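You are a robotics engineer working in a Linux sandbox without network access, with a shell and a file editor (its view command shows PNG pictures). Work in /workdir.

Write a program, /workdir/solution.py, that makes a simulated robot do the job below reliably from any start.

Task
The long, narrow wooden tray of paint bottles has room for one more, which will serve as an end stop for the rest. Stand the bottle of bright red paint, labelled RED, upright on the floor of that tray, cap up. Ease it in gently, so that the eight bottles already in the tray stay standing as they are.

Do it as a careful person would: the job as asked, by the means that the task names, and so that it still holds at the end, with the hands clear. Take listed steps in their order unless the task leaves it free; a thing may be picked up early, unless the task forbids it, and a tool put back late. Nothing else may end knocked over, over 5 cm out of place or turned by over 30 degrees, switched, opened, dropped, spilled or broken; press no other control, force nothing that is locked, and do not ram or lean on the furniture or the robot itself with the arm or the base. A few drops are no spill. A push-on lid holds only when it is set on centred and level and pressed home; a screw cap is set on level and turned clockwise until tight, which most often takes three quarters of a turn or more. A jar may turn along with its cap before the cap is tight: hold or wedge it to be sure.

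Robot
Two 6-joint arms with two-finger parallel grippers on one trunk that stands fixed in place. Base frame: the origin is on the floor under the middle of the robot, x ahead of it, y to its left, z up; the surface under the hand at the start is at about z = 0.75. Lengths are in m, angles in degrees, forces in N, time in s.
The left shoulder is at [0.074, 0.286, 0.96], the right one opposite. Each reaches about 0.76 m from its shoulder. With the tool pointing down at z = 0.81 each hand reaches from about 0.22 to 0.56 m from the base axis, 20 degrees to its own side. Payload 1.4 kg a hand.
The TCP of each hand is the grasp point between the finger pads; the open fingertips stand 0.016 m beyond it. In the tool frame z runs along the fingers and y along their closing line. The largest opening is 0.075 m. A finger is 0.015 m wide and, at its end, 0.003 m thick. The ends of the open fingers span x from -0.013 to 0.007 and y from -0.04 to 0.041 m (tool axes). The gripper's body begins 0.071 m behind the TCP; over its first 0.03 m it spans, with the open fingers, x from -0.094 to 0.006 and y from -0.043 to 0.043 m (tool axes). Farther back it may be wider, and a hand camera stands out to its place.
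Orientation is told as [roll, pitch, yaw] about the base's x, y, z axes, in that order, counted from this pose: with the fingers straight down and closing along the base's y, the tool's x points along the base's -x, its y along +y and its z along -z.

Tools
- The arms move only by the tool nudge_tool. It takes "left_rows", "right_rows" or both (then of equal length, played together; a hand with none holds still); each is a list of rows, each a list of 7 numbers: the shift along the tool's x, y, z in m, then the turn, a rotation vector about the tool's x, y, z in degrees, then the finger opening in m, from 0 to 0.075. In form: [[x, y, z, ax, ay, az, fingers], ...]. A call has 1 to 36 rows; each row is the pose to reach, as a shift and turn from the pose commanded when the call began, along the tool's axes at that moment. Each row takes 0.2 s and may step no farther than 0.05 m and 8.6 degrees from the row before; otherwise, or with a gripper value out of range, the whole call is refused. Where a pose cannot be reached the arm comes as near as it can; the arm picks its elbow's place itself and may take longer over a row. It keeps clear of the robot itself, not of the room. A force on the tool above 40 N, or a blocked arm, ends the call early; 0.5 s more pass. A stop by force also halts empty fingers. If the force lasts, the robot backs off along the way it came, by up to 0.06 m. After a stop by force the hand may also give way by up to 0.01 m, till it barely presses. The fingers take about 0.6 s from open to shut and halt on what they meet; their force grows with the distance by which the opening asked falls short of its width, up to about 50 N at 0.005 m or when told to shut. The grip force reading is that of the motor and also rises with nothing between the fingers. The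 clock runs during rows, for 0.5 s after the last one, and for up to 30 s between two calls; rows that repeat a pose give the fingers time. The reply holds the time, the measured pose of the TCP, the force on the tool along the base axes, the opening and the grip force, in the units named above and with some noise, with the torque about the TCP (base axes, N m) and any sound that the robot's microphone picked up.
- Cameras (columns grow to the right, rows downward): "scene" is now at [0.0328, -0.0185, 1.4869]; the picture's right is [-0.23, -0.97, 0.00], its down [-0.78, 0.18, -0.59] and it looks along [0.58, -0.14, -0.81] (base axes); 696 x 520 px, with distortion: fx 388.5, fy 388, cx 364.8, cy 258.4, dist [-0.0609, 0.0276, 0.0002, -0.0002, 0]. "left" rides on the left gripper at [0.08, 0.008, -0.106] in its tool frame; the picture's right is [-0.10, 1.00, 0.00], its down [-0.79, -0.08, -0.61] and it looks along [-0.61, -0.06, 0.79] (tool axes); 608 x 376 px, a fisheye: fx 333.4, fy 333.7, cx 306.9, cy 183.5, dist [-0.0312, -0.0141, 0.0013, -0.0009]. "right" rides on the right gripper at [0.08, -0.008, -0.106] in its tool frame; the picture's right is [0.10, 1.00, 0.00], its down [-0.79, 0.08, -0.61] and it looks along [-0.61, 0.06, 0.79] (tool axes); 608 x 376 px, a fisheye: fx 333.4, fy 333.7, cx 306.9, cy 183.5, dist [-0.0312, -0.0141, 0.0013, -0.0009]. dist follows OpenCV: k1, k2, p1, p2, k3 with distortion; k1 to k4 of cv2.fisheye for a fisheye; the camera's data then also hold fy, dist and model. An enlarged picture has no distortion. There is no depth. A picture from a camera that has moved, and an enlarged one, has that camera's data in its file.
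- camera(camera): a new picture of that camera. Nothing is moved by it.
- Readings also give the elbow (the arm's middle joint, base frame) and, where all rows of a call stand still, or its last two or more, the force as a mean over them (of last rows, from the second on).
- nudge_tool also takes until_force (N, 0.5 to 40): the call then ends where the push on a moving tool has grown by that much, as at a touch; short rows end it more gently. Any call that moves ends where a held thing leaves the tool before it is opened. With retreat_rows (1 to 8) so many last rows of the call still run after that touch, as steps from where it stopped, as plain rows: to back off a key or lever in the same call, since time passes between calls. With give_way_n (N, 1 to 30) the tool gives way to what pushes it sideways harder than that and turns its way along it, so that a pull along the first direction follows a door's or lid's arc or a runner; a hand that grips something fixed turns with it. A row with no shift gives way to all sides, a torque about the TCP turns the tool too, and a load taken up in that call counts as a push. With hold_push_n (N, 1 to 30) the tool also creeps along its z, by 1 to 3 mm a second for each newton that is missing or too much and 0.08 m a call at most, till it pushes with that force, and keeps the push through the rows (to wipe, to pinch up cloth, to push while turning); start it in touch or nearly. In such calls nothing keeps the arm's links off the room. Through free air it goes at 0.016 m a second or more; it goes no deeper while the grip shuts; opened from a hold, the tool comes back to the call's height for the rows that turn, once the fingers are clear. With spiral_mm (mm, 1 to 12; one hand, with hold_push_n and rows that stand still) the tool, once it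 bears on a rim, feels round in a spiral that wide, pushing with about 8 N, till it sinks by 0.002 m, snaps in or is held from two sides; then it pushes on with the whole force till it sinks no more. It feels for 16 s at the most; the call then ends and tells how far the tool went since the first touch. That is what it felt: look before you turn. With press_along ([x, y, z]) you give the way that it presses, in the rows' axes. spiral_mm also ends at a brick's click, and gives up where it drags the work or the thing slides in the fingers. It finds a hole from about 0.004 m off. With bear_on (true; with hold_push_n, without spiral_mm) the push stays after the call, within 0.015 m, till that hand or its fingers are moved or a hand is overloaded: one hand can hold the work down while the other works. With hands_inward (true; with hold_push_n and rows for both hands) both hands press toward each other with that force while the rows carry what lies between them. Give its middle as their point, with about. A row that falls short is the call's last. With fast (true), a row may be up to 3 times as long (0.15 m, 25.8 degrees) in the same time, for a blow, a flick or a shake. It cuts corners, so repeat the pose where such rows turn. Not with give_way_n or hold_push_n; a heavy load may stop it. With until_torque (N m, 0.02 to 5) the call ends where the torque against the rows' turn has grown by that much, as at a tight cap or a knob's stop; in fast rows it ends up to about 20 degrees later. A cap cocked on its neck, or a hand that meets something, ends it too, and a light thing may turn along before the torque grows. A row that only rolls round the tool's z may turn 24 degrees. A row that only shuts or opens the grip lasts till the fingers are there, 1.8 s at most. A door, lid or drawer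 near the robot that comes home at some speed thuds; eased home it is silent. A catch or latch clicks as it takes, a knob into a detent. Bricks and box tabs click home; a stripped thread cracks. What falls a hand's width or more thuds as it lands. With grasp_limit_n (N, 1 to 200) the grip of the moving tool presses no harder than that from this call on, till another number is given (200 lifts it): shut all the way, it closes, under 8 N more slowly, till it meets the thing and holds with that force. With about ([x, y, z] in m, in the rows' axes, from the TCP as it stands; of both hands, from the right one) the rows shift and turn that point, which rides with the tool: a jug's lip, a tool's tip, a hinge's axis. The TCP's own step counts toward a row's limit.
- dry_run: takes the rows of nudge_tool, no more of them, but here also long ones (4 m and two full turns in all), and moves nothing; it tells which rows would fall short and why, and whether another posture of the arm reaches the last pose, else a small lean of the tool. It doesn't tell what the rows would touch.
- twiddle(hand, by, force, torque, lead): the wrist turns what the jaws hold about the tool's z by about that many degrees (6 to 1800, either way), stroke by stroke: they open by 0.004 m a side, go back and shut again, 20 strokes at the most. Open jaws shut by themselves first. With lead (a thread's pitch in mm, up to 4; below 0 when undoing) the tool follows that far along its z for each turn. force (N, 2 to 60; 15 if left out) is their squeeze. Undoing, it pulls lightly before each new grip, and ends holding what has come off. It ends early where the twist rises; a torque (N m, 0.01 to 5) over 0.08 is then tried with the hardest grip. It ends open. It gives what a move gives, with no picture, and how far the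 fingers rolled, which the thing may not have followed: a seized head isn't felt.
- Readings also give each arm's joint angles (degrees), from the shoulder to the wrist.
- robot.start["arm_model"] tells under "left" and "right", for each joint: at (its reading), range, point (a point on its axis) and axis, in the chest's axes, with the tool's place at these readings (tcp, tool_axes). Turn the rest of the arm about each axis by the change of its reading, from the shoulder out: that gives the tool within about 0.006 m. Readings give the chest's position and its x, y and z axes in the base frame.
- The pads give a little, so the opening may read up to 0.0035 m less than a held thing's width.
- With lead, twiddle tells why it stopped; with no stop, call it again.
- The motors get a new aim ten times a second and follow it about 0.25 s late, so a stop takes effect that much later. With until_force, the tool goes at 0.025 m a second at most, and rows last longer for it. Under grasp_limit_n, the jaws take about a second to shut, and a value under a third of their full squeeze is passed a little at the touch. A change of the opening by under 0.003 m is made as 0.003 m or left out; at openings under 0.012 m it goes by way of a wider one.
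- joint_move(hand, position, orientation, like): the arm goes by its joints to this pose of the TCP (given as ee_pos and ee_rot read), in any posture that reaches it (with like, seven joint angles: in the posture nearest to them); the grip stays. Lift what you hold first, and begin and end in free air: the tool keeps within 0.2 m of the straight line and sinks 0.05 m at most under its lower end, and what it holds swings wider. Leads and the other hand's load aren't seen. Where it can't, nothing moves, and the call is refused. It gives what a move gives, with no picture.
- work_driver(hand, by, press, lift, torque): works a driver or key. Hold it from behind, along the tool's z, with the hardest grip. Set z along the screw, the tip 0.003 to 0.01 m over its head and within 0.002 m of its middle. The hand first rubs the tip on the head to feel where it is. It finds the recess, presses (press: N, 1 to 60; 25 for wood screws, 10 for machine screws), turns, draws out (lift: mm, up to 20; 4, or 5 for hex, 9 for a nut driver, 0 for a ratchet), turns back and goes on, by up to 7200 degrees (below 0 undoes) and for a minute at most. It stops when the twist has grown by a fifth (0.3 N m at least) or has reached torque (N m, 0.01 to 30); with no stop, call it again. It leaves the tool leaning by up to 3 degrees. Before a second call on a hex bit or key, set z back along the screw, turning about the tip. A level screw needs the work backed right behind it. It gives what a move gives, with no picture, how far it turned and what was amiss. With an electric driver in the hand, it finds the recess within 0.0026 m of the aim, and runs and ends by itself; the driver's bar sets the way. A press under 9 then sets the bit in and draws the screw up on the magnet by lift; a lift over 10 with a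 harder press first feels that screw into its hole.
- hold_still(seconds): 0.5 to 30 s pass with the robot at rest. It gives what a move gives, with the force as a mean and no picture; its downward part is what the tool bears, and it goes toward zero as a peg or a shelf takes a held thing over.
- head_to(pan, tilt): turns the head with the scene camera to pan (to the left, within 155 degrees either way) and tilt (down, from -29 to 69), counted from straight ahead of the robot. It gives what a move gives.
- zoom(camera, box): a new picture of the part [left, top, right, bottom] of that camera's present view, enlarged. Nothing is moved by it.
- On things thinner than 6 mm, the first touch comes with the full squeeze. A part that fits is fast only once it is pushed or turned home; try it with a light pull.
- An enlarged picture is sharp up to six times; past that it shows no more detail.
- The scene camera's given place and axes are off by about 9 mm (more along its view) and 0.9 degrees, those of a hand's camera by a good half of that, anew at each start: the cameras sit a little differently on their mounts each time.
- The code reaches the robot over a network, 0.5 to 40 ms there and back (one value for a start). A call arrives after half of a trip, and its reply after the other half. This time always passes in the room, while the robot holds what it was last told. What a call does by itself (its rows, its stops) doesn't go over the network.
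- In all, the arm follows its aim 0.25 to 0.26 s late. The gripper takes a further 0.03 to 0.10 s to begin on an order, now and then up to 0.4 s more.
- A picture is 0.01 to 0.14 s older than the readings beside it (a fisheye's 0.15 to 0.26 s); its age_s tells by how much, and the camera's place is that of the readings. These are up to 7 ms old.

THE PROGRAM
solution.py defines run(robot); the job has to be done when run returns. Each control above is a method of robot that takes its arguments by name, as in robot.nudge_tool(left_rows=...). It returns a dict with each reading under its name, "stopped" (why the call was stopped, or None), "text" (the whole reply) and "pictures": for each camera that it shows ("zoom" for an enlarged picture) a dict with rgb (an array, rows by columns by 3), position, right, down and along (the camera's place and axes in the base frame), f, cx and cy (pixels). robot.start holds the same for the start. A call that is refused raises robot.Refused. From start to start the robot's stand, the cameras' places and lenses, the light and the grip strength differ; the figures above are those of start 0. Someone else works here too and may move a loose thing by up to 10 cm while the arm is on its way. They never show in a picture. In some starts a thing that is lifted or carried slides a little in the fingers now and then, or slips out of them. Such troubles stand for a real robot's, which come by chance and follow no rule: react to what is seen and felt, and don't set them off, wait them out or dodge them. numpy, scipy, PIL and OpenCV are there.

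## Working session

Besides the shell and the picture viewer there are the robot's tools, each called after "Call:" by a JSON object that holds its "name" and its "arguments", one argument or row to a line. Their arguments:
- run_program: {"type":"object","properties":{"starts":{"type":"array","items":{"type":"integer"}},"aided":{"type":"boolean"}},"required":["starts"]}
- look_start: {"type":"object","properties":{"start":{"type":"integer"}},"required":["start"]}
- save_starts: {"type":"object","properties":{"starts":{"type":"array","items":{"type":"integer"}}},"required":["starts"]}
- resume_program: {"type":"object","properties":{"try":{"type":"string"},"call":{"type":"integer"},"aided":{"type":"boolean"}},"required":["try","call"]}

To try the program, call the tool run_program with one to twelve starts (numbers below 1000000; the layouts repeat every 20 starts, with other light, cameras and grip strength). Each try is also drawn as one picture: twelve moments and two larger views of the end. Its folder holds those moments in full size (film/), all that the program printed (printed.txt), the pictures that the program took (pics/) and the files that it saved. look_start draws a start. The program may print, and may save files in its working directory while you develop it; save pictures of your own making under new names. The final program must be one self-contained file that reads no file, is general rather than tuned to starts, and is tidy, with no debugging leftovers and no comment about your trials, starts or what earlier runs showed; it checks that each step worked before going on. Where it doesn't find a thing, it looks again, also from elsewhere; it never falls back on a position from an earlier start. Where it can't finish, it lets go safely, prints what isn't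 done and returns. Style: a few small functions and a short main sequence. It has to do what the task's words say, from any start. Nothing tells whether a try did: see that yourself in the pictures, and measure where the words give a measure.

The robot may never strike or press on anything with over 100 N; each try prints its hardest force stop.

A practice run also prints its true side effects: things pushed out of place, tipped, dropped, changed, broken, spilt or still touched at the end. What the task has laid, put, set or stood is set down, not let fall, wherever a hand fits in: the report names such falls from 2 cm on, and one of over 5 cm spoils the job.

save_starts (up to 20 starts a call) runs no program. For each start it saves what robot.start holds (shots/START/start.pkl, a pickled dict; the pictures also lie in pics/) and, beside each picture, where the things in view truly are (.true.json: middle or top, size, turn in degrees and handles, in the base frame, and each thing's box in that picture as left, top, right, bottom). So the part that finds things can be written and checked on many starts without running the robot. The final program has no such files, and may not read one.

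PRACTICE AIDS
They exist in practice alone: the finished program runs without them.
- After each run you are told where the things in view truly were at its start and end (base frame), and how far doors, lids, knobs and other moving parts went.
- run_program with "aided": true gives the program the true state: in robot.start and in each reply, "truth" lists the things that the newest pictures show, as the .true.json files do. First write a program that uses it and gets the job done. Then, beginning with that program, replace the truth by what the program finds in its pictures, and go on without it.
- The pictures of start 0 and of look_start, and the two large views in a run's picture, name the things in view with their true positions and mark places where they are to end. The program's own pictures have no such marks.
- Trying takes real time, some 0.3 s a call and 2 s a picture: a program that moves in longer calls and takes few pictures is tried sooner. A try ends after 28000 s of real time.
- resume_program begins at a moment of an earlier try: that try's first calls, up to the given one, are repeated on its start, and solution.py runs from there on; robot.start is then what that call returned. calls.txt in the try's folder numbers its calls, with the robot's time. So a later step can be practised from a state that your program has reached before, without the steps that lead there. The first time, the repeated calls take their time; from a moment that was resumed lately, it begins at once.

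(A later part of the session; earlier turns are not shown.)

```bash
cd /workdir; ls; cat mk.sh; wc -l src/*.py; cat src/a_base.py src/e_hand.py src/f_job.py
```

```text
dev
final_v9.py
mk.sh
pics
runs
shots
solution.py
src
src_v7
src_v8
src_v9
start0
tab.py
#!/bin/sh
cd /workdir
if [ "$1" = final ]; then cat src/[a-y]*.py > solution.py; else cat src/[a-y]*.py dev/wrap.py $2 > solution.py; fi
python3 -m py_compile solution.py && rm -rf __pycache__ && wc -l solution.py
  104 src/a_base.py
  186 src/b_view.py
   61 src/c_bottle.py
  108 src/d_tray.py
  177 src/e_hand.py
  165 src/f_job.py
  801 total
"""Stand the red paint bottle in the free end of the tray of paint bottles.

The head camera finds the bottle and the tray. The right hand's camera then measures both
against the fingers, by fitting their outlines to its pictures. The bottle is carried low
and in short steps, and the way it sits in the fingers is measured anew after every step.
"""
from collections import namedtuple
from copy import copy

import cv2
import numpy as np
from scipy.spatial.transform import Rotation

UP = np.array([0.0, 0.0, 1.0])
TABLE = 0.75

# A paint bottle: radii, and heights over its foot.
BODY_R, LABEL_R, CAP_R = 0.0164, 0.0168, 0.0141
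LABEL_LOW, LABEL_HIGH, CAP_LOW, CAP_HIGH = 0.007, 0.0342, 0.0735, 0.0985
PAINT = (LABEL_HIGH + CAP_LOW) / 2
LABEL, BODY, CAP = (0.015, 0.031), (0.039, 0.062), (0.079, 0.095)  # bands of one colour
# The tray: outer half sizes, wall, and heights over the table.
HALF_LENGTH, HALF_WIDTH, WALL, RIM, FLOOR = 0.205, 0.033, 0.007, 0.026, 0.004
ROW_COUNT, PITCH = 8, 2.5 * BODY_R
# A finger in the tool frame, y counted from its pad: three points on its back, two on its pad.
FINGER = np.array([[0.0077, 0.0015, 0.0147], [0.0088, 0.006, -0.0151], [0.0096, 0.0205, -0.0523],
                   [-0.0028, 0, 0.018], [-0.0399, 0, -0.0343]])

SHOULDER = np.array([0.06, -0.3, 0.0])  # the upright axis that the right arm swings about
NEAREST = 0.28  # the hand keeps this far from that axis, or the arm would fold onto itself
DOWN = np.diag([-1.0, 1.0, -1.0])  # the tool's axes when the fingers point straight down
OPEN, AJAR = 0.075, 0.055
# Leaning forward, the hand reaches farther and its camera sees the bottle whole: degrees by distance from that axis.
REACHES, LEANS = (0.55, 0.61), (43, 48)
GRIP_HEIGHT = 0.05  # over the foot
BODY_GRIP, CAP_GRIP = 0.064, 0.088  # the highest grips that still hold the body, and the cap
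CARRY, HOP = 0.038, 0.035  # the foot's height over the table, and the way between two looks
TRAVEL = 0.98  # a height at which the hands pass over everything on the table
ATTEMPTS = 8

ANY, RED, DARK = 0, 1, 2  # what lies on the inner side of an outline


class Failed(Exception):
    """A step did not work out."""


# ---------------------------------------------------------------- geometry

class Pose(namedtuple("Pose", "p R")):
    """A frame: its origin, and its axes as columns."""

    def out(self, points):
        return np.asarray(points) @ self.R.T + self.p

    def into(self, points):
        return (np.asarray(points) - self.p) @ self.R

    def __mul__(self, other):
        return Pose(self.out(other.p), self.R @ other.R)

    def inverse(self):
        return Pose(-self.p @ self.R, self.R.T)

    def shifted(self, shift):
        return Pose(self.p + shift, self.R)


ORIGIN = Pose(np.zeros(3), np.eye(3))


def unit(v):
    return v / np.maximum(np.linalg.norm(v, axis=-1, keepdims=True), 1e-12)


def turn(vector):
    return Rotation.from_rotvec(vector).as_matrix()


def turn_vector(R):
    return Rotation.from_matrix(R).as_rotvec()


def yawed(degrees):
    return turn(UP * np.radians(degrees))


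def turn_between(a, b):
    axis = np.cross(a, b)
    return turn(unit(axis) * np.arctan2(np.linalg.norm(axis), a @ b))


def heading_of(v):
    return np.degrees(np.arctan2(v[1], v[0]))


def tilt_of(pose):
    return np.degrees(np.arccos(np.clip(pose.R[2, 2], -1, 1)))


def grid(*axes):
    return np.stack(np.meshgrid(*axes, indexing="ij"), -1).reshape(-1, len(axes))


# ---------------------------------------------------------------- the arms

def tool_axes(heading, lean):
    """The tool with its fingers leaning from straight down toward a heading."""
    return yawed(heading) @ turn([0, -np.radians(lean), 0]) @ DOWN


class Hand:
    """One arm with its gripper and its camera."""

    def __init__(self, robot, side):
        self.robot, self.side, self.state = robot, side, robot.start
        self.opening = OPEN
        self.mount = ORIGIN  # what the camera's given place is off by, in the tool frame
        self.load = None  # the held bottle in the tool frame
        self.lean = None  # the fingers' lean at which they took it

    def reading(self, name):
        return self.state[f"{self.side}_{name}"]

    @property
    def pose(self):
        axes = Rotation.from_euler("xyz", self.reading("ee_rot"), degrees=True).as_matrix() @ DOWN
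        return Pose(np.array(self.reading("ee_pos")), axes)

    @property
    def bottle(self):
        return self.pose * self.load

    @property
    def gap(self):
        return self.reading("finger_gap")

    def holds(self):
        return self.opening == 0 and 1.4 * CAP_R < self.gap < 2.2 * BODY_R

    def _play(self, rows):
        rows = [[*map(float, row), self.opening] for row in rows]
        self.state = self.robot.nudge_tool(**{f"{self.side}_rows": rows})

    def move(self, goal, step=0.03, tolerance=0.015):
        """Go straight to a pose. The soft joints fall short, so what is left is made up."""
        for _ in range(3):
            way = self.pose.inverse() * goal
            row = np.r_[way.p, np.degrees(turn_vector(way.R))]
            count = int(max(np.linalg.norm(row[:3]) / step, np.linalg.norm(row[3:]) / 6)) + 1
            self._play(np.linspace(0, row, count + 1)[1:])
            if self.state["stopped"]:
                raise Failed(f"the {self.side} arm was stopped: {self.state['stopped']}")
            if np.linalg.norm(self.pose.p - goal.p) < tolerance:
                return
        if np.linalg.norm(self.pose.p - goal.p) > max(tolerance, 0.02):
            raise Failed(f"the {self.side} arm cannot reach {goal.p.round(2)}")

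    def grip(self, opening):
        self.opening = opening
        self._play(np.zeros((2, 6)))

    def rest(self):
        self.state = self.robot.hold_still(seconds=0.5)

    def look(self):
        view = View(self.robot.camera(camera=self.side)["pictures"][self.side])
        view.pose = self.pose * self.mount * self.pose.inverse() * view.pose
        return view

    def calibrate(self):
        """Find where the camera truly sits, from how it sees the open fingers."""
        view = self.look()
        view.pose = self.pose.inverse() * view.pose
        fingers, quality = search(view, ORIGIN, lambda _: finger_outline(OPEN), spread(0.005, 0.35), 0.011)
        if quality < 0.5:
            raise Failed("the hand's camera does not show the fingers clearly")
        self.mount = fingers.inverse() * self.mount

    def hull(self):
        """Points that enclose the gripper."""
        finger = np.vstack([FINGER + [0, self.gap / 2, 0], grid([0.006, -0.06], [0.05], [-0.07])])
        return self.pose.out(np.vstack([finger, finger * [1, -1, 1]]))

    def park(self):
        """Rise and swing out to the arm's own side, clear of the table and of the head's view."""
        sign = 1 if self.side == "left" else -1
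        self.opening = OPEN
        if self.pose.p[2] < TRAVEL:
            self.move(self.pose.shifted(UP * (TRAVEL - self.pose.p[2])), tolerance=0.05)
        self.move(Pose(np.array([0.24, 0.48 * sign, TRAVEL + 0.04]), tool_axes(40 * sign, 0)), tolerance=0.05)


# ---------------------------------------------------------------- looking

def head_views(robot):
    """Pictures from the head, turned one way after another."""
    for pan, tilt in ((0, 58), (-30, 55), (30, 55), (0, 42)):
        robot.head_to(pan=pan, tilt=tilt)
        yield View(robot.camera(camera="scene")["pictures"]["scene"])


def zoomed(robot, view, point, radius):
    half = radius * view.f[0] / np.linalg.norm(point - view.pose.p) * np.array([4 / 3, 1])
    middle = np.clip(view.project(point), half, view.size - half)
    box = np.r_[middle - half, middle + half].round().astype(int).tolist()
    return View(robot.zoom(camera="scene", box=box)["pictures"]["zoom"])


def past_red(view):
    """The head's view, blind to the red bottle, which may hide part of the tray."""
    guesses = bottle_guesses(view, UP, TABLE + FLOOR)[:1]
    return view.without(bottle_hull(guess) for guess in guesses if likeness(view, guess) > 0.2)


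def find_tray(robot, known=None):
    """The tray as the head sees it, and whether its row of bottles stands."""
    for view in head_views(robot):
        for anew in (False, True) if known else (True,):
            guesses = tray_guesses(*find_row(past_red(view))) if anew else [known]
            close = past_red(zoomed(robot, view, guesses[0].pose.out([HALF_LENGTH, 0, 0.04]), 0.22))
            tray, quality = best(fit_tray(close, guess, spread(0.01, 1.0), 0.02) for guess in guesses)
            if quality > 0.42:
                return tray, row_stands(close, tray)
    raise Failed("the tray with its row of bottles is not to be seen")


def find_bottle(robot, tray):
    """The red bottle as the head sees it. The bottles of the row are passed over."""
    level = tray.pose.p[2] + FLOOR

    def guesses(view):
        places = [(guess, tray.pose.into(guess.p)) for guess in bottle_guesses(view, UP, level)]
        return [guess for guess, (x, y, _) in places if abs(y) > HALF_WIDTH or not tray.row[0] < x < 2 * HALF_LENGTH]

    for view in head_views(robot):
        for rough in guesses(view)[:3]:
            close = zoomed(robot, view, rough.out(UP * PAINT), 0.11)
            bottle, quality = best(fit_bottle(close, guess, spread(0.006, 3), likeness) for guess in guesses(close)[:2])
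            if quality > 0.42:
                return Pose(close.at_height(close.project(bottle.p), level), bottle.R)
    raise Failed("the red bottle is not to be seen")


def sight_bottle(hand, expected, doubt):
    """A picture from the hand, and the red bottle in it, no farther than doubt from where it is expected."""
    for _ in range(2):
        view = hand.look()
        guesses = [expected] + bottle_guesses(view, expected.R[:, 2])[:1]
        bottle, quality = best(fit_bottle(view, guess, spread(0.015, 6), redness) for guess in guesses)
        if quality > 0.3 and np.linalg.norm(bottle.out(UP * PAINT) - expected.out(UP * PAINT)) < doubt:
            return view, bottle
        hand.rest()
    raise Failed("the red bottle is not where it was")


def watch_load(hand, gap_before):
    """Check that the bottle is still held and measure how it sits in the fingers; gives the view past it."""
    if hand.reading("finger_force") < 15 or abs(hand.gap - gap_before) > 0.0005:
        hand.rest()
    if not hand.holds():
        raise Failed("the bottle has slipped out of the fingers")
    view, bottle = sight_bottle(hand, hand.bottle, 0.06)
    hand.load = hand.pose.inverse() * bottle
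    return view.without([hand.hull(), bottle_hull(bottle)])


def levelled(tray, height):
    return Tray(Pose(np.r_[tray.pose.p[:2], height], yawed(heading_of(tray.pose.R[:, 0]))), tray.row)


def sight_tray(robot, view, tray):
    """The tray in a picture from the hand. If it has gone from its place, the head looks for it."""
    for again in (False, True):
        guess = levelled(find_tray(robot)[0], tray.pose.p[2]) if again else tray
        seen, quality = fit_tray(view, guess, spread(0.02, 3), 0.03)
        if quality > 0.36:
            return seen
    raise Failed("the hand's camera does not find the tray")


# ---------------------------------------------------------------- the steps of the job

def pick_up(hand, bottle, tray):
    """Close in on the standing bottle, looking again at every stage, and take it by its body."""
    hand.lean = np.interp(np.linalg.norm((tray.pose.out(gap_in(tray)) - SHOULDER)[:2]), REACHES, LEANS)
    heading = heading_of(bottle.p - SHOULDER)
    forward, axes = yawed(heading)[:, 0], tool_axes(heading, hand.lean)
    room = max((bottle.p - SHOULDER) @ forward - NEAREST, 0)

    def stage(back, up):
        return Pose(bottle.out(UP * GRIP_HEIGHT) - min(back, room) * forward + up * UP, axes)

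    hand.move(stage(0.12, 0.18))
    hand.move(stage(0.10, 0.09))
    hand.calibrate()
    hand.grip(AJAR)
    bottle = sight_bottle(hand, bottle, 0.06)[1]
    for back, up, doubt in ((0.055, 0.055, 0.025), (0.028, 0.025, 0.012), (0, 0, 0.01)):
        hand.move(stage(back, up), 0.015, 0.003 + back / 10)
        bottle = sight_bottle(hand, bottle, doubt)[1]
    if np.linalg.norm(stage(0, 0).p - hand.pose.p) > 0.003:
        hand.move(stage(0, 0), 0.01, 0.002)
    hand.load = hand.pose.inverse() * bottle
    hand.grip(0.0)
    watch_load(hand, hand.gap)


def hop(hand, tray, aim, straighten=False):
    """One short step of the bottle's foot toward a point in the tray's frame: up first, then round the shoulder."""
    foot = hand.bottle.p
    rise = aim[2] - tray.pose.into(foot)[2]
    here, there = ((point - SHOULDER) * [1, 1, 0] for point in (foot, tray.pose.out(aim)))
    part = 0.0 if rise > 0.008 else HOP / max(np.linalg.norm(there - here), HOP)
    heading = np.interp(part, [0, 1], [heading_of(here), heading_of(there)])
    radius = np.interp(part, [0, 1], np.linalg.norm([here, there], axis=1))
    outward = 0.15 * max(rise, 0)  # a rising hand is drawn inward by the joints' friction
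    goal = foot - here + (radius + outward) * yawed(heading)[:, 0] + max(rise, -0.01) * UP
    axes = tool_axes(heading, hand.lean)
    if straighten:
        axes = turn_between(axes @ hand.load.R[:, 2], tray.pose.R[:, 2]) @ axes
    hand.move(Pose(goal - axes @ hand.load.p, axes), 0.012, 0.03)


def gap_in(tray):
    """The middle of the free part of the tray's floor, in the tray's frame."""
    return np.array([(WALL + tray.row[0] - BODY_R) / 2, 0, FLOOR])


def beside(hand, tray):
    """A place at carrying height next to the gap, from which the hand's camera sees past its load."""
    return np.array([gap_in(tray)[0], np.copysign(0.075, tray.pose.into(hand.bottle.p)[1]), CARRY])


def in_gap(tray, point):
    """Whether a point lies within the walls of the tray's free part, seen from above."""
    x, y, _ = tray.pose.into(point)
    return WALL + BODY_R / 2 < x < tray.row[0] - BODY_R and abs(y) < HALF_WIDTH - WALL - BODY_R / 2


def over_tray(tray, point):
    """Whether a bottle with its foot at this point would come down on any part of the tray."""
    x, y, _ = tray.pose.into(point)
    return -BODY_R < x < 2 * HALF_LENGTH + BODY_R and abs(y) < HALF_WIDTH + BODY_R


def step(hand, tray, aim, straighten=False):
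    """Hop toward the aim and look at the load; gives the view.

    A bottle that has slid down to the table is taken anew. Elsewhere it might not stand, so it is kept if it can be.
    """
    landed = tray.pose.into(hand.bottle.p)[2] < 0.009
    if hand.load.inverse().p[2] > (BODY_GRIP if landed else CAP_GRIP) and not over_tray(tray, hand.bottle.p):
        raise Failed("the bottle has slid down in the fingers")
    gap = hand.gap
    hop(hand, tray, aim, straighten)
    return watch_load(hand, gap)


def carry(robot, hand, tray):
    """Bring the bottle next to the gap; gives the tray as the hand's camera sees it from there."""
    def to_go():
        return np.linalg.norm(tray.pose.into(hand.bottle.p) - beside(hand, tray))

    for _ in range(40):
        view = step(hand, tray, beside(hand, tray))
        if to_go() < 0.15:
            tray = sight_tray(robot, view, tray)
        if to_go() < 0.012:
            return tray
    raise Failed("the bottle does not get to the tray")


def touch_down(hand, level):
    """Lower the hand bit by bit until it no longer follows, then ease off so that it won't spring as it lets go.

    High over the expected level a stall is likelier the joints' friction, so it has to last longer there.
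    """
    start, stalls, bit = hand.pose, 0, 0.004
    for _ in range(30):
        height, line = hand.pose.p[2], hand.pose if stalls else start
        hand.move(line.shifted(UP * (height - bit - line.p[2])))
        stalls = stalls + 1 if height - hand.pose.p[2] < 0.0015 else 0
        if stalls >= (3 if hand.bottle.p[2] < level + 0.008 else 6):
            hand.move(hand.pose.shifted(UP * bit * (stalls - 1)), tolerance=0.05)
            return


def ease_in(hand, tray):
    """Bring the bottle over the gap and down onto the tray's floor."""
    sinking = False
    for _ in range(30):
        off = tray.pose.into(hand.bottle.p) - gap_in(tray)
        lined_up = (np.abs(off[:2]) < ([0.014, 0.008] if sinking else [0.006, 0.004])).all()
        sinking = lined_up or (in_gap(tray, hand.bottle.p) and off[2] < RIM / 2)
        if sinking and off[2] < 0.007:
            touch_down(hand, tray.pose.out(gap_in(tray))[2])
            return
        view = step(hand, tray, gap_in(tray) + UP * (0.003 if sinking else CARRY - FLOOR), True)
        tray = fit_tray(view, tray, spread(0.0025, 0.3), 0.0)[0]
    raise Failed("the bottle does not go down into the gap")


def put_down(hand, tray):
    """Set a bottle that is still held down where it is, or beside the tray if it is over a wall."""
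    if over_tray(tray, hand.bottle.p) and not in_gap(tray, hand.bottle.p):
        for _ in range(3):
            hop(hand, tray, beside(hand, tray))
    touch_down(hand, tray.pose.p[2] + FLOOR)
    hand.grip(AJAR)


def clear_away(left, right, tray):
    """Let go safely of whatever is held, lift the fingers off it and park both arms."""
    if right.holds():
        put_down(right, tray)
    if right.opening == 0:
        right.grip(AJAR)
    if right.pose.p[2] < TABLE + CAP_HIGH + 0.03:
        right.move(right.pose.shifted(0.08 * UP), 0.015, 0.04)
    left.park()
    right.park()


def run(robot):
    left, right = Hand(robot, "left"), Hand(robot, "right")
    tray, near, level = None, None, np.inf
    for attempt in range(ATTEMPTS + 1):
        try:
            clear_away(left, right, near)
            tray, row_standing = find_tray(robot, tray)
            bottle = find_bottle(robot, tray)
            if in_gap(tray, bottle.p) and tilt_of(bottle) < 10:
                print("The red bottle stands in the tray." if row_standing else
                      "The red bottle stands in the tray, but not all of the others stand as they did.")
                return
            if attempt < ATTEMPTS:
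                near = levelled(tray, TABLE)
                pick_up(right, bottle, tray)
                level = min(level, right.bottle.p[2])
                near = carry(robot, right, levelled(tray, level))
                ease_in(right, near)
                right.grip(AJAR)
        except (Failed, robot.Refused) as trouble:
            print(f"Attempt {attempt + 1}: {trouble}")
    print("Not done: the red bottle does not stand in the tray.")
```

```bash
cd /workdir; cat src/b_view.py src/c_bottle.py src/d_tray.py; cat dev/x_putdown.py; cat dev/wrap.py
```

```text
# ---------------------------------------------------------------- pictures

class View:
    """A picture with its camera's model and a few colour maps."""

    def __init__(self, picture):
        axes = np.array([picture["right"], picture["down"], picture["along"]], float).T
        self.pose = Pose(np.array(picture["position"], float), Rotation.from_matrix(axes).as_matrix())
        self.f = np.array([picture["f"], picture.get("fy", picture["f"])])
        self.centre = np.array([picture["cx"], picture["cy"]])
        self.fisheye = picture.get("model") == "fisheye"
        self.k = np.array(picture.get("dist", np.zeros(4)), float)
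        rgb = cv2.GaussianBlur(np.asarray(picture["rgb"], np.float32), (0, 0), 0.7)
        self.rgb = rgb * (100 / max(float(rgb.max(2).mean()), 20))
        self.size = np.array(rgb.shape[1::-1])
        self.hidden = np.zeros(rgb.shape[:2], np.float32)
        r, g, b = np.moveaxis(self.rgb + 8, 2, 0)
        self.blue = b.copy()
        self.red = ((r > 2.9 * g) & (r > 2.4 * b) & (r > 45)).astype(np.float32)
        self.pale = (np.clip((b / r - 0.5) * 5, 0, 1) * np.clip((g / r - 0.7) * 10, 0, 1)
                     * np.clip((g - 45) / 25, 0, 1) * np.clip((r / b - 0.7) * 10, 0, 1))

    def _stretch(self, t):
        k = self.k
        return 1 + k[0] * t**2 + k[1] * t**4 + (k[2] * t**6 + k[3] * t**8 if self.fisheye else 0)

    def project(self, points):
        x = self.pose.into(points)
        side = np.maximum(np.linalg.norm(x[..., :2], axis=-1, keepdims=True), 1e-9)
        t = np.minimum(np.arctan2(side, x[..., 2:]), 1.5)
        t = t if self.fisheye else np.tan(t)
        return x[..., :2] / side * t * self._stretch(t) * self.f + self.centre

    def ray(self, pixels):
        x = (np.asarray(pixels, float) - self.centre) / self.f
        t = side = np.maximum(np.linalg.norm(x, axis=-1, keepdims=True), 1e-9)
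        for _ in range(8):
            t = side / self._stretch(t)
        t = t if self.fisheye else np.arctan(t)
        return np.concatenate([x / side * np.sin(t), np.cos(t)], -1) @ self.pose.R.T

    def at_height(self, pixels, z):
        ray = self.ray(pixels)
        return self.pose.p + ray * (z - self.pose.p[2]) / ray[..., 2:]

    def shows(self, pixels, margin=2):
        inside = ((pixels > margin) & (pixels < self.size - 1 - margin)).all(-1)
        return inside & (self.sample(self.hidden, pixels) < 0.5)

    def without(self, covers):
        """The same view, blind to what lies behind these sets of points."""
        view, hidden = copy(self), self.hidden.copy()
        for points in covers:
            cv2.fillConvexPoly(hidden, cv2.convexHull(self.project(points).astype(np.int32)), 1.0)
        view.hidden = cv2.dilate(hidden, np.ones((7, 7), np.uint8))
        return view

    @staticmethod
    def sample(image, pixels):
        pixels = np.asarray(pixels, np.float32)
        found = cv2.remap(image, pixels.reshape(-1, pixels.shape[-2], 2), None, cv2.INTER_LINEAR,
                          borderMode=cv2.BORDER_REPLICATE)
        return found.reshape(pixels.shape[:-1] + image.shape[2:])


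# ---------------------------------------------------------------- fitting outlines
# An outline is an array with one row per sample: point, tangent, outward direction, kind.

def edge(points, tangent, outward, kind):
    columns = [np.broadcast_to(v, points.shape) for v in (points, tangent, outward)]
    return np.column_stack(columns + [np.full(len(points), kind)])


def straight(a, b, outward, kind, count):
    a, b = np.array(a, float), np.array(b, float)
    return edge(np.linspace(a, b, 2 * count + 1)[1::2], unit(b - a), np.array(outward, float), kind)


def bottle_outline(eye, band=RED):
    """The lines of an upright bottle at the origin, as seen from the eye."""
    facing = np.arctan2(eye[1], eye[0])
    distance = max(np.hypot(eye[0], eye[1]), 1.1 * BODY_R)

    def radial(angles):
        return np.column_stack([np.cos(facing + angles), np.sin(facing + angles), 0 * angles])

    def arc(radius, height, outward, kind, span=1.05, count=10):
        out = radial(np.linspace(-span, span, count))
        return edge(out * radius + UP * height, np.cross(UP, out), outward, kind)

    def flanks(radius, low, high, kind, count):
        out = radial(np.repeat([-1, 1], count) * np.arccos(radius / distance))
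        return edge(out * radius + np.outer(np.tile(np.linspace(low, high, count), 2), UP), UP, out, kind)

    lid = radial(np.linspace(-1.2, 1.2, 10) + (np.pi if eye[2] > CAP_HIGH else 0))
    return np.vstack([
        arc(LABEL_R, LABEL_LOW, UP, band), arc(LABEL_R, LABEL_HIGH, -UP, band),
        arc(CAP_R, CAP_LOW, UP, band), arc(BODY_R - 0.001, 0.0005, -UP, band, 0.8, 6),
        flanks(BODY_R, LABEL_HIGH + 0.002, CAP_LOW - 0.009, band, 10),
        flanks(LABEL_R, LABEL_LOW + 0.002, LABEL_HIGH - 0.002, ANY, 7),
        flanks(CAP_R, CAP_LOW + 0.003, CAP_HIGH - 0.008, ANY, 4),
        edge(lid * (CAP_R - 0.0005) + UP * CAP_HIGH, np.cross(UP, lid), UP, ANY)])


def contrast(view, pose, outline, reach):
    """Each sample's pixel and normal, and how strong an edge lies at each offset along it."""
    point, tangent, outward, kind = outline[:, :3], outline[:, 3:6], outline[:, 6:9], outline[:, 9:]
    pixel = view.project(pose.out(point))
    along = unit(view.project(pose.out(point + 1e-4 * tangent)) - pixel)
    normal = along[:, ::-1] * [1, -1]
    normal *= np.sign(((view.project(pose.out(point + 1e-4 * outward)) - pixel) * normal).sum(1))[:, None]
    line = pixel[:, None] + np.arange(-reach - 1, reach + 2)[:, None] * normal[:, None]
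    colour = np.mean([view.sample(view.rgb, line + k * along[:, None]) for k in (-2, 0, 2)], 0)
    step = (colour[:, :-2] - colour[:, 2:]) / np.sqrt(colour[:, 1:-1].max(2, keepdims=True) / 100 + 0.1)
    strength = np.where(kind == RED, step[..., 0] - step[..., 1],
                        np.where(kind == DARK, -step[..., 0], np.linalg.norm(step, axis=2) / 1.7))
    return pixel, normal, np.maximum(strength, 0) * view.shows(line[:, 1:-1])


def spread(metres, degrees):
    """The doubt in a guessed pose, as three shifts and three turns."""
    return np.repeat([metres, np.radians(degrees)], 3)


def best(fits):
    return max(fits, key=lambda found: found[1], default=(None, 0.0))


def fit(view, guess, outline_from, doubt, reaches, start=None):
    """Move a model from its guessed pose until its outline lies on the picture's edges.

    Gives the pose and the share of the outline that has found an edge.
    """
    pose, support = start or guess, 0.0
    for reach in reaches:
        outline = outline_from(pose)
        if len(outline):
            outline = outline[view.shows(view.project(pose.out(outline[:, :3])), 3)]
        if len(outline) < 20:
            return pose, 0.0
        pixel, normal, strength = contrast(view, pose, outline, reach)
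        peaks = (strength[:, 1:-1] >= strength[:, :-2]) & (strength[:, 1:-1] > strength[:, 2:])
        before, peak, after = strength[:, :-2], strength[:, 1:-1], strength[:, 2:]
        offset = np.arange(1 - reach, reach) + (after - before) / np.maximum(4 * peak - 2 * before - 2 * after, 1e-6)
        weight = peaks * peak**2 / (peak**2 + 8**2)
        points = pose.out(outline[:, :3])
        motions = [*np.eye(3), *np.cross(np.eye(3)[:, None], points - pose.p)]
        slope = np.column_stack([((view.project(points + 1e-5 * m) - pixel) * normal).sum(1) * 1e5 for m in motions])
        away = np.r_[pose.p - guess.p, turn_vector(pose.R @ guess.R.T)]
        step, prior = np.zeros(6), np.diag(1 / np.square(doubt))
        for width in np.geomspace(reach / 2, max(reach / 6, 0.8), 8):
            match = weight * np.exp(-0.5 * ((offset - (slope @ step)[:, None]) / width) ** 2)
            total = match.sum(1)
            aim = (match * offset).sum(1) / np.maximum(total, 1e-9)
            trust = total / (total + 0.3) / (4 * width**2)
            step = np.linalg.solve(slope.T * trust @ slope + prior, slope.T @ (trust * aim) - prior @ away)
        pose, support = Pose(pose.p + step[:3], turn(step[3:]) @ pose.R), match.max(1).mean()
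    return pose, support


def search(view, guess, outline_from, doubt, radius, judge=lambda pose: 1.0):
    """Fit from a grid of starts across the line of sight, then from starts round the best one.

    judge: how well the picture's colours suit a pose. Gives the pose and its quality (0 to 1).
    """
    def best_of(starts, reaches=(12, 7, 4)):
        fits = [fit(view, guess, outline_from, doubt, reaches, start) for start in starts]
        return best((pose, support * judge(pose)) for pose, support in fits)

    sight = guess.p - view.pose.p
    across = turn_between(UP, unit(sight))[:, :2] * 14 * np.linalg.norm(sight) / view.f[0]
    count = round(radius / np.linalg.norm(across[:, 0]))
    pose = best_of(guess.shifted(across @ k) for k in grid(*[range(-count, count + 1)] * 2))[0]
    steps = np.vstack([np.zeros(6), 0.5 * np.diag(doubt), -0.5 * np.diag(doubt)])
    pose = best_of(Pose(pose.p + step[:3], turn(step[3:]) @ pose.R) for step in steps)[0]
    return best_of([pose], (5, 4, 4))


def finger_outline(gap):
    """The silhouette of both fingers in the tool's frame, as the hand's camera sees it."""
    tip, bend, root, inner_tip, inner_root = FINGER + [0, gap / 2, 0]
    one = np.vstack([straight(tip, bend, [0, 1, 0], DARK, 8), straight(bend, root, [0, 1, 0], DARK, 14),
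                     straight(inner_tip, inner_root, [0, -1, 0], DARK, 14)])
    return np.vstack([one, one * [1, -1, 1, 1, -1, 1, 1, -1, 1, 1]])


# ---------------------------------------------------------------- finding the red bottle

def share(view, image, pose, band, radius=BODY_R, angles=(-0.8, -0.4, 0, 0.4, 0.8), unseen=0.5):
    """The mean of a colour map over a band of heights on the near side of a bottle."""
    eye = pose.into(view.pose.p)
    front, side = unit(eye * [1, 1, 0]), unit(np.cross(UP, eye))
    a, h = grid(angles, np.linspace(*band, 5)).T[..., None]
    pixels = view.project(pose.out(radius * (np.cos(a) * front + np.sin(a) * side) + h * UP))
    seen = view.shows(pixels)
    return view.sample(image, pixels)[seen].mean() if seen.sum() > 4 else unseen


def redness(view, pose):
    """How well the picture shows red just where a bottle at this pose has it."""
    beside = share(view, view.red, pose, BODY, BODY_R + 0.006, (-1.57, 1.57))
    return share(view, view.red, pose, BODY) * (1 - beside) * (1 - share(view, view.red, pose, LABEL))


def likeness(view, pose):
    """How well the picture shows red paint, a pale label and a pale cap on a bottle at this pose."""
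    label, cap = share(view, view.pale, pose, LABEL), share(view, view.pale, pose, CAP, CAP_R)
    return redness(view, pose) * (min(1.5 * label, 1) + cap) / 2


def red_patches(view):
    """The pixels of each sizeable patch of bright red, largest first."""
    mask = cv2.morphologyEx(view.red.astype(np.uint8), cv2.MORPH_OPEN, np.ones((3, 3), np.uint8))
    count, labels, stats, _ = cv2.connectedComponentsWithStats(mask)
    order = 1 + np.argsort(-stats[1:count, cv2.CC_STAT_AREA])[:25]
    return [np.argwhere(labels == i)[:, ::-1] for i in order if stats[i, cv2.CC_STAT_AREA] > 15]


def bottle_guesses(view, axis, level=None):
    """Poses of a bottle with this axis that would explain a red patch, likeliest first.

    The distance follows from the level that the bottle stands on, or else from the patch's width.
    """
    guesses = []
    for patch in red_patches(view):
        rays = view.ray(patch)
        ray = unit(rays.mean(0))
        width = np.ptp(np.percentile(rays @ unit(np.cross(ray, axis)), [5, 95])) / 0.86
        distance = 2 * BODY_R / max(width, 1e-4) if level is None else (level + PAINT - view.pose.p[2]) / ray[2]
        shift = BODY_R * 0.75 * (axis @ ray) / max(np.linalg.norm(np.cross(axis, ray)), 0.3)
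        if 0 < distance < 2:
            guesses.append(Pose(view.pose.p + ray * distance - axis * (PAINT + shift), turn_between(UP, axis)))
    return sorted(guesses, key=lambda pose: -likeness(view, pose))


def fit_bottle(view, guess, doubt, colours):
    """The bottle's pose near a guess, and how well its outline and its colours fit (0 to 1)."""
    return search(view, guess, lambda at: bottle_outline(at.into(view.pose.p)), doubt, 0.0,
                  lambda at: min(colours(view, at) / 0.35, 1))


def bottle_hull(pose):
    """Points that enclose a bottle."""
    angle, height = grid(np.arange(0, 2 * np.pi, 0.5), [0, CAP_HIGH]).T
    return pose.out(np.column_stack([BODY_R * np.cos(angle), BODY_R * np.sin(angle), height]))


# ---------------------------------------------------------------- finding the tray
# The tray's frame lies on the table under the middle of its free end; x runs along the row.

Tray = namedtuple("Tray", "pose row")  # row: how far along x each bottle stands


def hidden_by_bottles(points, eye, feet):
    """Which points lie behind upright bottles with these feet, as seen from the eye."""
    to_eye = (eye - points)[:, None]
    start = points[:, None] - feet
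    flat = np.maximum((to_eye[..., :2] ** 2).sum(-1), 1e-12)
    nearest = -(start[..., :2] * to_eye[..., :2]).sum(-1) / flat
    miss = ((start[..., :2] + nearest[..., None] * to_eye[..., :2]) ** 2).sum(-1)
    hidden = np.zeros(len(points), bool)
    for radius, low, high in ((BODY_R - 0.001, 0, CAP_LOW - 0.005), (CAP_R - 0.001, CAP_LOW - 0.005, CAP_HIGH - 0.001)):
        half = np.sqrt(np.maximum(radius**2 - miss, 0) / flat)
        enter, leave = np.maximum(nearest - half, 0), nearest + half
        z = start[..., 2] + np.array([enter, leave]) * to_eye[..., 2]
        hidden |= ((leave > enter) & (z.max(0) > low) & (z.min(0) < high)).any(1)
    return hidden


def hidden_by_walls(points, eye):
    """Which points inside the tray lie behind its rim, as seen from the eye."""
    at_rim = points + (eye - points) * ((RIM - points[:, 2:]) / (eye[2] - points[:, 2:]))
    inside = (points[:, 2] > FLOOR / 2) & (points[:, 2] < RIM - 0.004)
    return inside & ((np.abs(at_rim[:, 1]) > HALF_WIDTH - WALL) | (at_rim[:, 0] < WALL))


def rim_outline(eye):
    """The long walls' and the free end's lines, as seen from the eye."""
    lines, outer, inner, far = [], HALF_WIDTH, HALF_WIDTH - WALL, 2 * HALF_LENGTH
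    for side in (-1, 1):
        faces_eye = side * eye[1] > outer
        for y, z in ((outer - 0.001, 0.001 if faces_eye else RIM - 0.001), (inner + 0.001, RIM - 0.001)):
            lines += [straight([WALL, side * y, z], [0.1, side * y, z], [0, side, 0], ANY, 14),
                      straight([0.1, side * y, z], [far - WALL, side * y, z], [0, side, 0], ANY, 12)]
    for x, z in ((0.001, 0.001 if eye[0] < 0 else RIM - 0.001), (WALL - 0.001, RIM - 0.001)):
        lines.append(straight([x, -inner, z], [x, inner, z], [-1, 0, 0], ANY, 12))
    return np.vstack(lines)


def tray_outline(eye, row):
    """The visible lines of the tray and its bottles."""
    feet = np.column_stack([row, 0 * row, 0 * row + FLOOR])
    lines = [rim_outline(eye)]
    for k, foot in enumerate(feet):
        lines.append((bottle_outline(eye - foot, ANY) + np.r_[foot, np.zeros(7)])[::1 if k < 2 else 2])
    lines = np.vstack(lines)
    return lines[~(hidden_by_bottles(lines[:, :3], eye, feet) | hidden_by_walls(lines[:, :3], eye))]


def find_row(view):
    """The middle and the direction of the row of pale caps, roughly."""
    cell = 0.004
    x, y = np.arange(0.15, 0.95, cell), np.arange(-0.4, 0.7, cell)
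    pixels = view.project(grid(x, y, [TABLE + FLOOR + CAP_HIGH]).reshape(len(x), len(y), 3))
    pale = view.sample(view.pale, pixels) * view.shows(pixels)
    span = np.arange(-55, 56) * cell
    rows = []
    for yaw in range(0, 180, 2):
        u, v, _ = (grid(span, span, [0]) @ yawed(yaw)).T.reshape(3, len(span), len(span))
        u, v, end = np.abs(u), np.abs(v), PITCH * ROW_COUNT / 2
        caps = (u < end - 0.005) & (v < 0.009)
        around = ((u < end) & (v > 0.028) & (v < 0.045)) | ((u > end + 0.008) & (u < end + 0.05) & (v < 0.028))
        score = cv2.filter2D(pale, -1, (caps / caps.sum() - 1.5 * around / around.sum()).astype(np.float32))
        i, j = np.unravel_index(score.argmax(), score.shape)
        rows.append(((np.array([x[i], y[j], TABLE]), yaw), score[i, j]))
    return best(rows)[0]


def bottle_in(tray, x):
    return tray.pose * Pose(np.array([x, 0, FLOOR]), np.eye(3))


def banded(view, pose):
    """How clearly a bottle at this pose shows paint beside a paler label and cap, of which one may be hidden."""
    pale = min(share(view, view.blue, pose, band, unseen=np.inf) for band in (LABEL, CAP))
    return np.clip(pale / (share(view, view.blue, pose, BODY, unseen=20) + 5) - 0.7, 0, 1) if pale < np.inf else 0.0


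def fit_tray(view, guess, doubt, radius):
    """The tray within a radius of a guess, and how well it fits (0 to 1)."""
    def judge(pose):
        return banded(view, bottle_in(Tray(pose, guess.row), guess.row[0])) if radius else 1.0

    pose, quality = search(view, guess.pose, lambda at: tray_outline(at.into(view.pose.p), guess.row),
                           doubt, radius, judge)
    return Tray(pose, guess.row), quality


def tray_guesses(middle, yaw):
    """The two ways a tray can lie round a row of bottles that stands at one of its ends."""
    row = 2 * HALF_LENGTH - WALL - PITCH * (np.arange(ROW_COUNT, 0, -1) - 0.5)
    return [Tray(Pose(middle - R[:, 0] * row.mean(), R), row) for R in (yawed(yaw), yawed(yaw + 180))]


def row_stands(view, tray):
    """Whether the picture shows the cap of every bottle of the row at its place."""
    def cap_at(x):
        pose = bottle_in(tray, x)
        outline = bottle_outline(pose.into(view.pose.p), ANY)
        strength = contrast(view, pose, outline[outline[:, 2] >= CAP_LOW], 1)[2].max(1)
        return np.mean(strength / (strength + 8)) * view.sample(view.pale, view.project(pose.out([UP * CAP_HIGH])))[0]

    return min(max(cap_at(x + shift) for shift in np.linspace(-0.006, 0.006, 7)) for x in tray.row) > 0.3


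_step0=step; _n=[0]
def step(hand,tray,aim,straighten=False):
    _n[0]+=1
    if _n[0] in (4,14): raise Failed('test: put down')
    return _step0(hand,tray,aim,straighten)


# ======== development wrapper (not part of the final program)
import pickle,sys,time,traceback
np.set_printoptions(precision=1,suppress=True,linewidth=200)
_dbg=open('dbg.txt','w')
def _p(*a): print(*a,file=_dbg,flush=True)
class _Log:
    def __init__(s,robot): s.r=robot; s.L=[('start',{},robot.start)]; s.start=robot.start; s.Refused=robot.Refused; s.T={}
    def __getattr__(s,n):
        def f(**k):
            o=getattr(s.r,n)(**k); s.L.append((n,k,o))
            for t in o.get('truth',[]) or []:
                if t['name']=='red paint bottle' and s.T!=(t['centre'],t['tilt']): s.T=(t['centre'],t['tilt']); _p('      truth red',*s.T)
            snd=[l for l in o['text'].split('\n') if 'sound' in l or 'heard' in l]
            if snd: _p('      SOUND',snd)
            return o
        return f
def _q(name,fmt):
    f=globals()[name]
    def g(*a,**k):
        r=f(*a,**k); _p(f'   [{len(_R.L)-1}]',name,*fmt(r,*a,**k)); return r
    globals()[name]=g
def _s(name):
    f=globals()[name]
    def g(*a,**k):
        _p('==',name); return f(*a,**k)
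    globals()[name]=g
_mm=lambda v:(np.asarray(v)*1000).round(1)
_q('fit_tray',lambda r,v,g,*a:(round(float(r[1]),2),_mm(r[0].pose.p),'moved',_mm(r[0].pose.out([.05,0,0])-g.pose.out([.05,0,0])),'yaw',round(heading_of(r[0].pose.R[:,0]),1),'tilt',round(tilt_of(r[0].pose),1)))
_fb=fit_bottle; _Q=[]
def fit_bottle(*a):
    r=_fb(*a); _Q.append(round(float(r[1]),2)); return r
def _pop(): q=list(_Q); _Q.clear(); return q
_q('sight_bottle',lambda r,h,*a:(_pop(),_mm(r[1].p),'axis',np.degrees(r[1].R[:,2])[:2],'tcp in bottle',_mm(r[1].into(h.pose.p)),'load axis',np.degrees(h.pose.R.T@r[1].R[:,2])[1].round(1),np.degrees(np.arctan2(*(-h.pose.R.T@r[1].R[:,2])[::2])).round(1)))
_q('find_bottle',lambda r,rb,t:(_pop(),_mm(r.p),'axis',np.degrees(r.R[:,2])[:2],'in tray',_mm(t.pose.into(r.p))))
_q('row_stands',lambda r,*a:(r,))
_hop=hop
def hop(h,t,aim,*a,**k):
    _p('   hop from',_mm(t.pose.into(h.bottle.p))); return _hop(h,t,aim,*a,**k)
for _n in ('pick_up','carry','ease_in','touch_down','put_down','clear_away','find_tray','find_bottle','stand_up'):
    if _n in globals(): _s(_n)
_play0=Hand._play
def _play1(s,rows,**k):
    b=s.pose; _play0(s,rows,**k); g=b.out(np.array(rows)[-1][:3])
    _p(f'[{len(_R.L)-1}]',s.side,'t',s.state['clock'],'at',_mm(s.pose.p),'err',_mm(s.pose.p-g),'rot',s.reading('ee_rot'),'gap',s.reading('finger_gap'),s.reading('finger_force'),s.state['stopped'] or '',*([s.reading('contact_force'),s.state['text'].split('clock')[0][:300]] if k else []))
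Hand._play=_play1
_cal=Hand.calibrate
def _cal1(s): _cal(s); _p('   mount',_mm(s.mount.p),np.degrees(turn_vector(s.mount.R)))
Hand.calibrate=_cal1
_run=run
def run(robot):
    global _R
    _R=_Log(robot)
    try: _run(_R)
    except Exception: _p(traceback.format_exc()); raise
    finally: pickle.dump(_R.L,open('log.pkl','wb'))
```

```bash
cd /workdir; ls runs/ | tail -8; ls runs/025*; for d in runs/025*/*/ ; do echo $d; done | head; f=$(find runs/025* -name dbg.txt | head -1); grep -n -A22 "== put_down" $f | cut -c1-170 | head -70; cat dev/rel.py
```

```text
023_start102
023_start42
024_start3
024_start5
025_start13
025_start6
025_start7
025_start8
runs/025_start13:
calls.txt
dbg.txt
film
film.png
log.pkl
pics
printed.txt
solution.py

runs/025_start6:
calls.txt
dbg.txt
film
film.png
log.pkl
pics
printed.txt
solution.py

runs/025_start7:
calls.txt
dbg.txt
film
film.png
log.pkl
pics
printed.txt
solution.py

runs/025_start8:
calls.txt
dbg.txt
film
film.png
log.pkl
pics
printed.txt
solution.py
runs/025_start13/film/
runs/025_start13/pics/
runs/025_start6/film/
runs/025_start6/pics/
runs/025_start7/film/
runs/025_start7/pics/
runs/025_start8/film/
runs/025_start8/pics/
42:== put_down
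43-== touch_down
44-      truth red [0.487, -0.324, 0.795] 9
45-[32] right t 28.0 at [ 479.2 -327.8  838.5] err [0.  0.  3.7] rot [0.4, -43.9, -4.1] gap 0.0262 55.0 
46-      truth red [0.488, -0.325, 0.795] 8
47-[33] right t 28.7 at [ 479.8 -328.2  838.3] err [ 0.6 -0.4  3.8] rot [0.4, -44.1, -4.1] gap 0.0262 54.7 
48-      truth red [0.489, -0.325, 0.794] 8
49-[34] right t 29.4 at [ 481.3 -328.3  837.7] err [ 1.5 -0.1  3.4] rot [0.4, -44.6, -4.1] gap 0.0262 54.1 
50-[35] right t 30.1 at [ 481.  -328.1  838.4] err [-0.3  0.2 -7.3] rot [0.4, -44.6, -4.1] gap 0.0262 55.3 
51-      truth red [0.484, -0.322, 0.793] 0
52-[36] right t 31.3 at [ 481.  -328.2  838.3] err [ 0.  -0.1 -0.1] rot [0.4, -44.6, -4.1] gap 0.0552 0.1 
53-[37] right t 33.0 at [ 478.6 -327.8  913.6] err [-2.4  0.4 -4.7] rot [0.4, -43.6, -4.1] gap 0.0552 0.1 
54-[38] left t 33.7 at [ 240.2  479.8 1021.9] err [ 0.2 -0.2  1.9] rot [-0.2, -0.5, 40.0] gap 0.0749 0.0 
55-[39] right t 34.8 at [ 478.4 -327.9  978.6] err [-0.2 -0.1 -1.4] rot [0.4, -43.8, -4.1] gap 0.0749 0.1 
56-[40] right t 37.4 at [ 242.4 -478.4 1024.6] err [2.4 1.6 4.6] rot [0.6, -0.7, -39.9] gap 0.0749 0.0 
57-== find_tray
58-   [43] fit_tray 0.62 [368.8  81.  748.2] moved [ 0.3  0.2 -0.5] yaw 45.0 tilt 1.4
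59-   [43] row_stands True
60-== find_bottle
61-   [46] find_bottle [0.53, 0.0] [ 470.2 -336.   752.2] axis [-0.8  1.4] in tray [-223.  -366.7    0.6]
62-== pick_up
63-[47] right t 42.7 at [ 348.5 -327.8  982.7] err [-1.4 -3.4  0.5] rot [0.1, -42.4, -5.0] gap 0.0749 0.0 
64-[48] right t 44.0 at [ 371.7 -326.3  895.1] err [ 1.9 -0.2  2.9] rot [-0.4, -43.6, -4.8] gap 0.0749 0.0 
--
80:== put_down
81-== touch_down
82-      truth red [0.486, -0.322, 0.793] 1
83-[62] right t 53.6 at [ 490.6 -324.5  798.6] err [ 1.9 -0.2  3.8] rot [0.1, -43.8, -4.9] gap 0.0288 54.7 
84-      truth red [0.489, -0.322, 0.793] 1
85-[63] right t 54.3 at [ 493.  -324.7  798.7] err [ 2.4 -0.2  4.1] rot [0.2, -44.6, -5.0] gap 0.0288 54.7 
86-      truth red [0.491, -0.322, 0.793] 1
87-[64] right t 55.1 at [ 495.5 -324.9  798.6] err [ 2.5 -0.2  3.9] rot [0.2, -45.2, -5.0] gap 0.0288 55.0 
88-[65] right t 55.8 at [ 495.7 -325.   799.1] err [ 0.2 -0.1 -7.5] rot [0.2, -45.4, -5.0] gap 0.0288 54.3 
89-      truth red [0.492, -0.322, 0.793] 0
90-[66] right t 56.9 at [ 491.  -324.5  795.7] err [-4.7  0.5 -3.4] rot [0.3, -44.0, -5.0] gap 0.0547 0.1 
91-[67] right t 58.7 at [ 486.4 -324.5  866.8] err [-4.6  0.  -8.9] rot [0.2, -42.5, -5.0] gap 0.0547 0.0 
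92-[68] left t 59.4 at [ 240.8  480.2 1020. ] err [0.8 0.2 0. ] rot [0.0, 0.1, 39.8] gap 0.0749 0.1 
93-[69] right t 60.7 at [ 486.7 -324.3  979.9] err [ 0.3  0.2 -0.1] rot [0.2, -42.4, -5.0] gap 0.0746 0.1 
94-[70] right t 63.2 at [ 240.4 -480.  1022.9] err [0.4 0.  2.9] rot [0.7, -0.9, -39.9] gap 0.0746 0.1 
95-== find_tray
96-   [73] fit_tray 0.63 [368.5  80.9 748.7] moved [-0.3 -0.1  0.4] yaw 45.0 tilt 1.5
97-   [73] row_stands True
98-== find_bottle
99-   [76] find_bottle [0.51, 0.01] [ 478.2 -336.3  752.7] axis [-0.8  1.4] in tray [-217.1 -372.8    0.8]
100-== pick_up
101-[77] right t 68.6 at [ 358.4 -326.3  982.8] err [ 0.4 -1.6  0.1] rot [0.4, -42.4, -5.1] gap 0.0746 0.1 
102-[78] right t 69.9 at [ 378.3 -327.9  895.9] err [ 0.4 -1.4  3.2] rot [0.0, -43.3, -4.7] gap 0.0746 0.1 
--
127:== put_down
128-== touch_down
129-      truth red [0.502, -0.319, 0.795] 4
130-[95] right t 81.4 at [ 503.5 -323.9  837.9] err [ 0.8 -0.4  4.6] rot [0.1, -43.1, -3.2] gap 0.0264 54.9 
131-      truth red [0.503, -0.319, 0.795] 4
132-[96] right t 82.1 at [ 504.  -324.   837.7] err [ 0.5 -0.1  3.8] rot [0.1, -43.5, -3.2] gap 0.0264 54.4 
133-      truth red [0.504, -0.319, 0.794] 4
134-[97] right t 82.8 at [ 504.8 -323.9  836.4] err [0.8 0.1 2.7] rot [0.1, -43.8, -3.2] gap 0.0264 54.4 
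135-[98] right t 83.5 at [ 504.7 -323.9  836.9] err [-0.1 -0.  -7.5] rot [0.1, -43.8, -3.2] gap 0.0264 54.8 
136-      truth red [0.504, -0.316, 0.793] 0
137-[99] right t 84.7 at [ 504.6 -323.9  836.8] err [-0.1  0.  -0.1] rot [0.0, -43.8, -3.2] gap 0.0545 0.1 
138-[100] right t 86.4 at [ 504.5 -323.8  914.5] err [-0.1  0.1 -2.3] rot [0.0, -43.6, -3.2] gap 0.0545 0.1 
139-[101] left t 87.1 at [ 240.7  480.2 1019.7] err [ 0.7  0.2 -0.3] rot [0.0, 0.2, 39.8] gap 0.0749 0.1 
140-[102] right t 88.2 at [ 504.8 -323.8  979.7] err [ 0.3  0.  -0.3] rot [0.0, -43.3, -3.2] gap 0.0749 0.0 
141-[103] right t 91.0 at [ 241.4 -479.3 1021.8] err [1.4 0.7 1.8] rot [1.3, -0.8, -39.9] gap 0.0749 0.0 
142-== find_tray
143-   [106] fit_tray 0.63 [368.7  80.9 748.4] moved [ 0.2  0.1 -0.3] yaw 45.0 tilt 1.4
144-   [106] row_stands True
145-== find_bottle
146-   [109] find_bottle [0.55, 0.0] [ 490.3 -330.6  752.4] axis [-1.1  1.2] in tray [-204.8 -377.1    1. ]
147-== pick_up
148-[110] right t 96.4 at [ 368.9 -323.8  981.3] err [-0.8 -2.8 -1.1] rot [-0.2, -42.3, -4.1] gap 0.0749 0.0 
import sys,glob,pickle,numpy as np
for d in sorted(sum((glob.glob(f'/workdir/runs/{a}_start*') for a in sys.argv[1:]),[]),key=lambda p:int(p.split('start')[-1])):
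    L=pickle.load(open(d+'/log.pkl','rb')); red=None; op=.075; out=[]
    for c,k,o in L:
        before=red
        for t in o.get('truth',[]) or []:
            if t['name']=='red paint bottle': red=t
        if 'right_rows' in k:
            new=k['right_rows'][-1][6]
            if op==0 and new>0: out.append(f"{before['centre'][2]*1000:.0f}/{before['tilt']}->{red['centre'][2]*1000:.0f} Fz {prev['right_contact_force'][2]} jump {(1000*(np.array(o['right_ee_pos'])-prev['right_ee_pos'])).round()}")
            op=new
        if 'right_contact_force' in o: prev=o
    s=int(d.split('start')[-1]); print(d.split('/')[-1],'stand',s%20%3,out)
```

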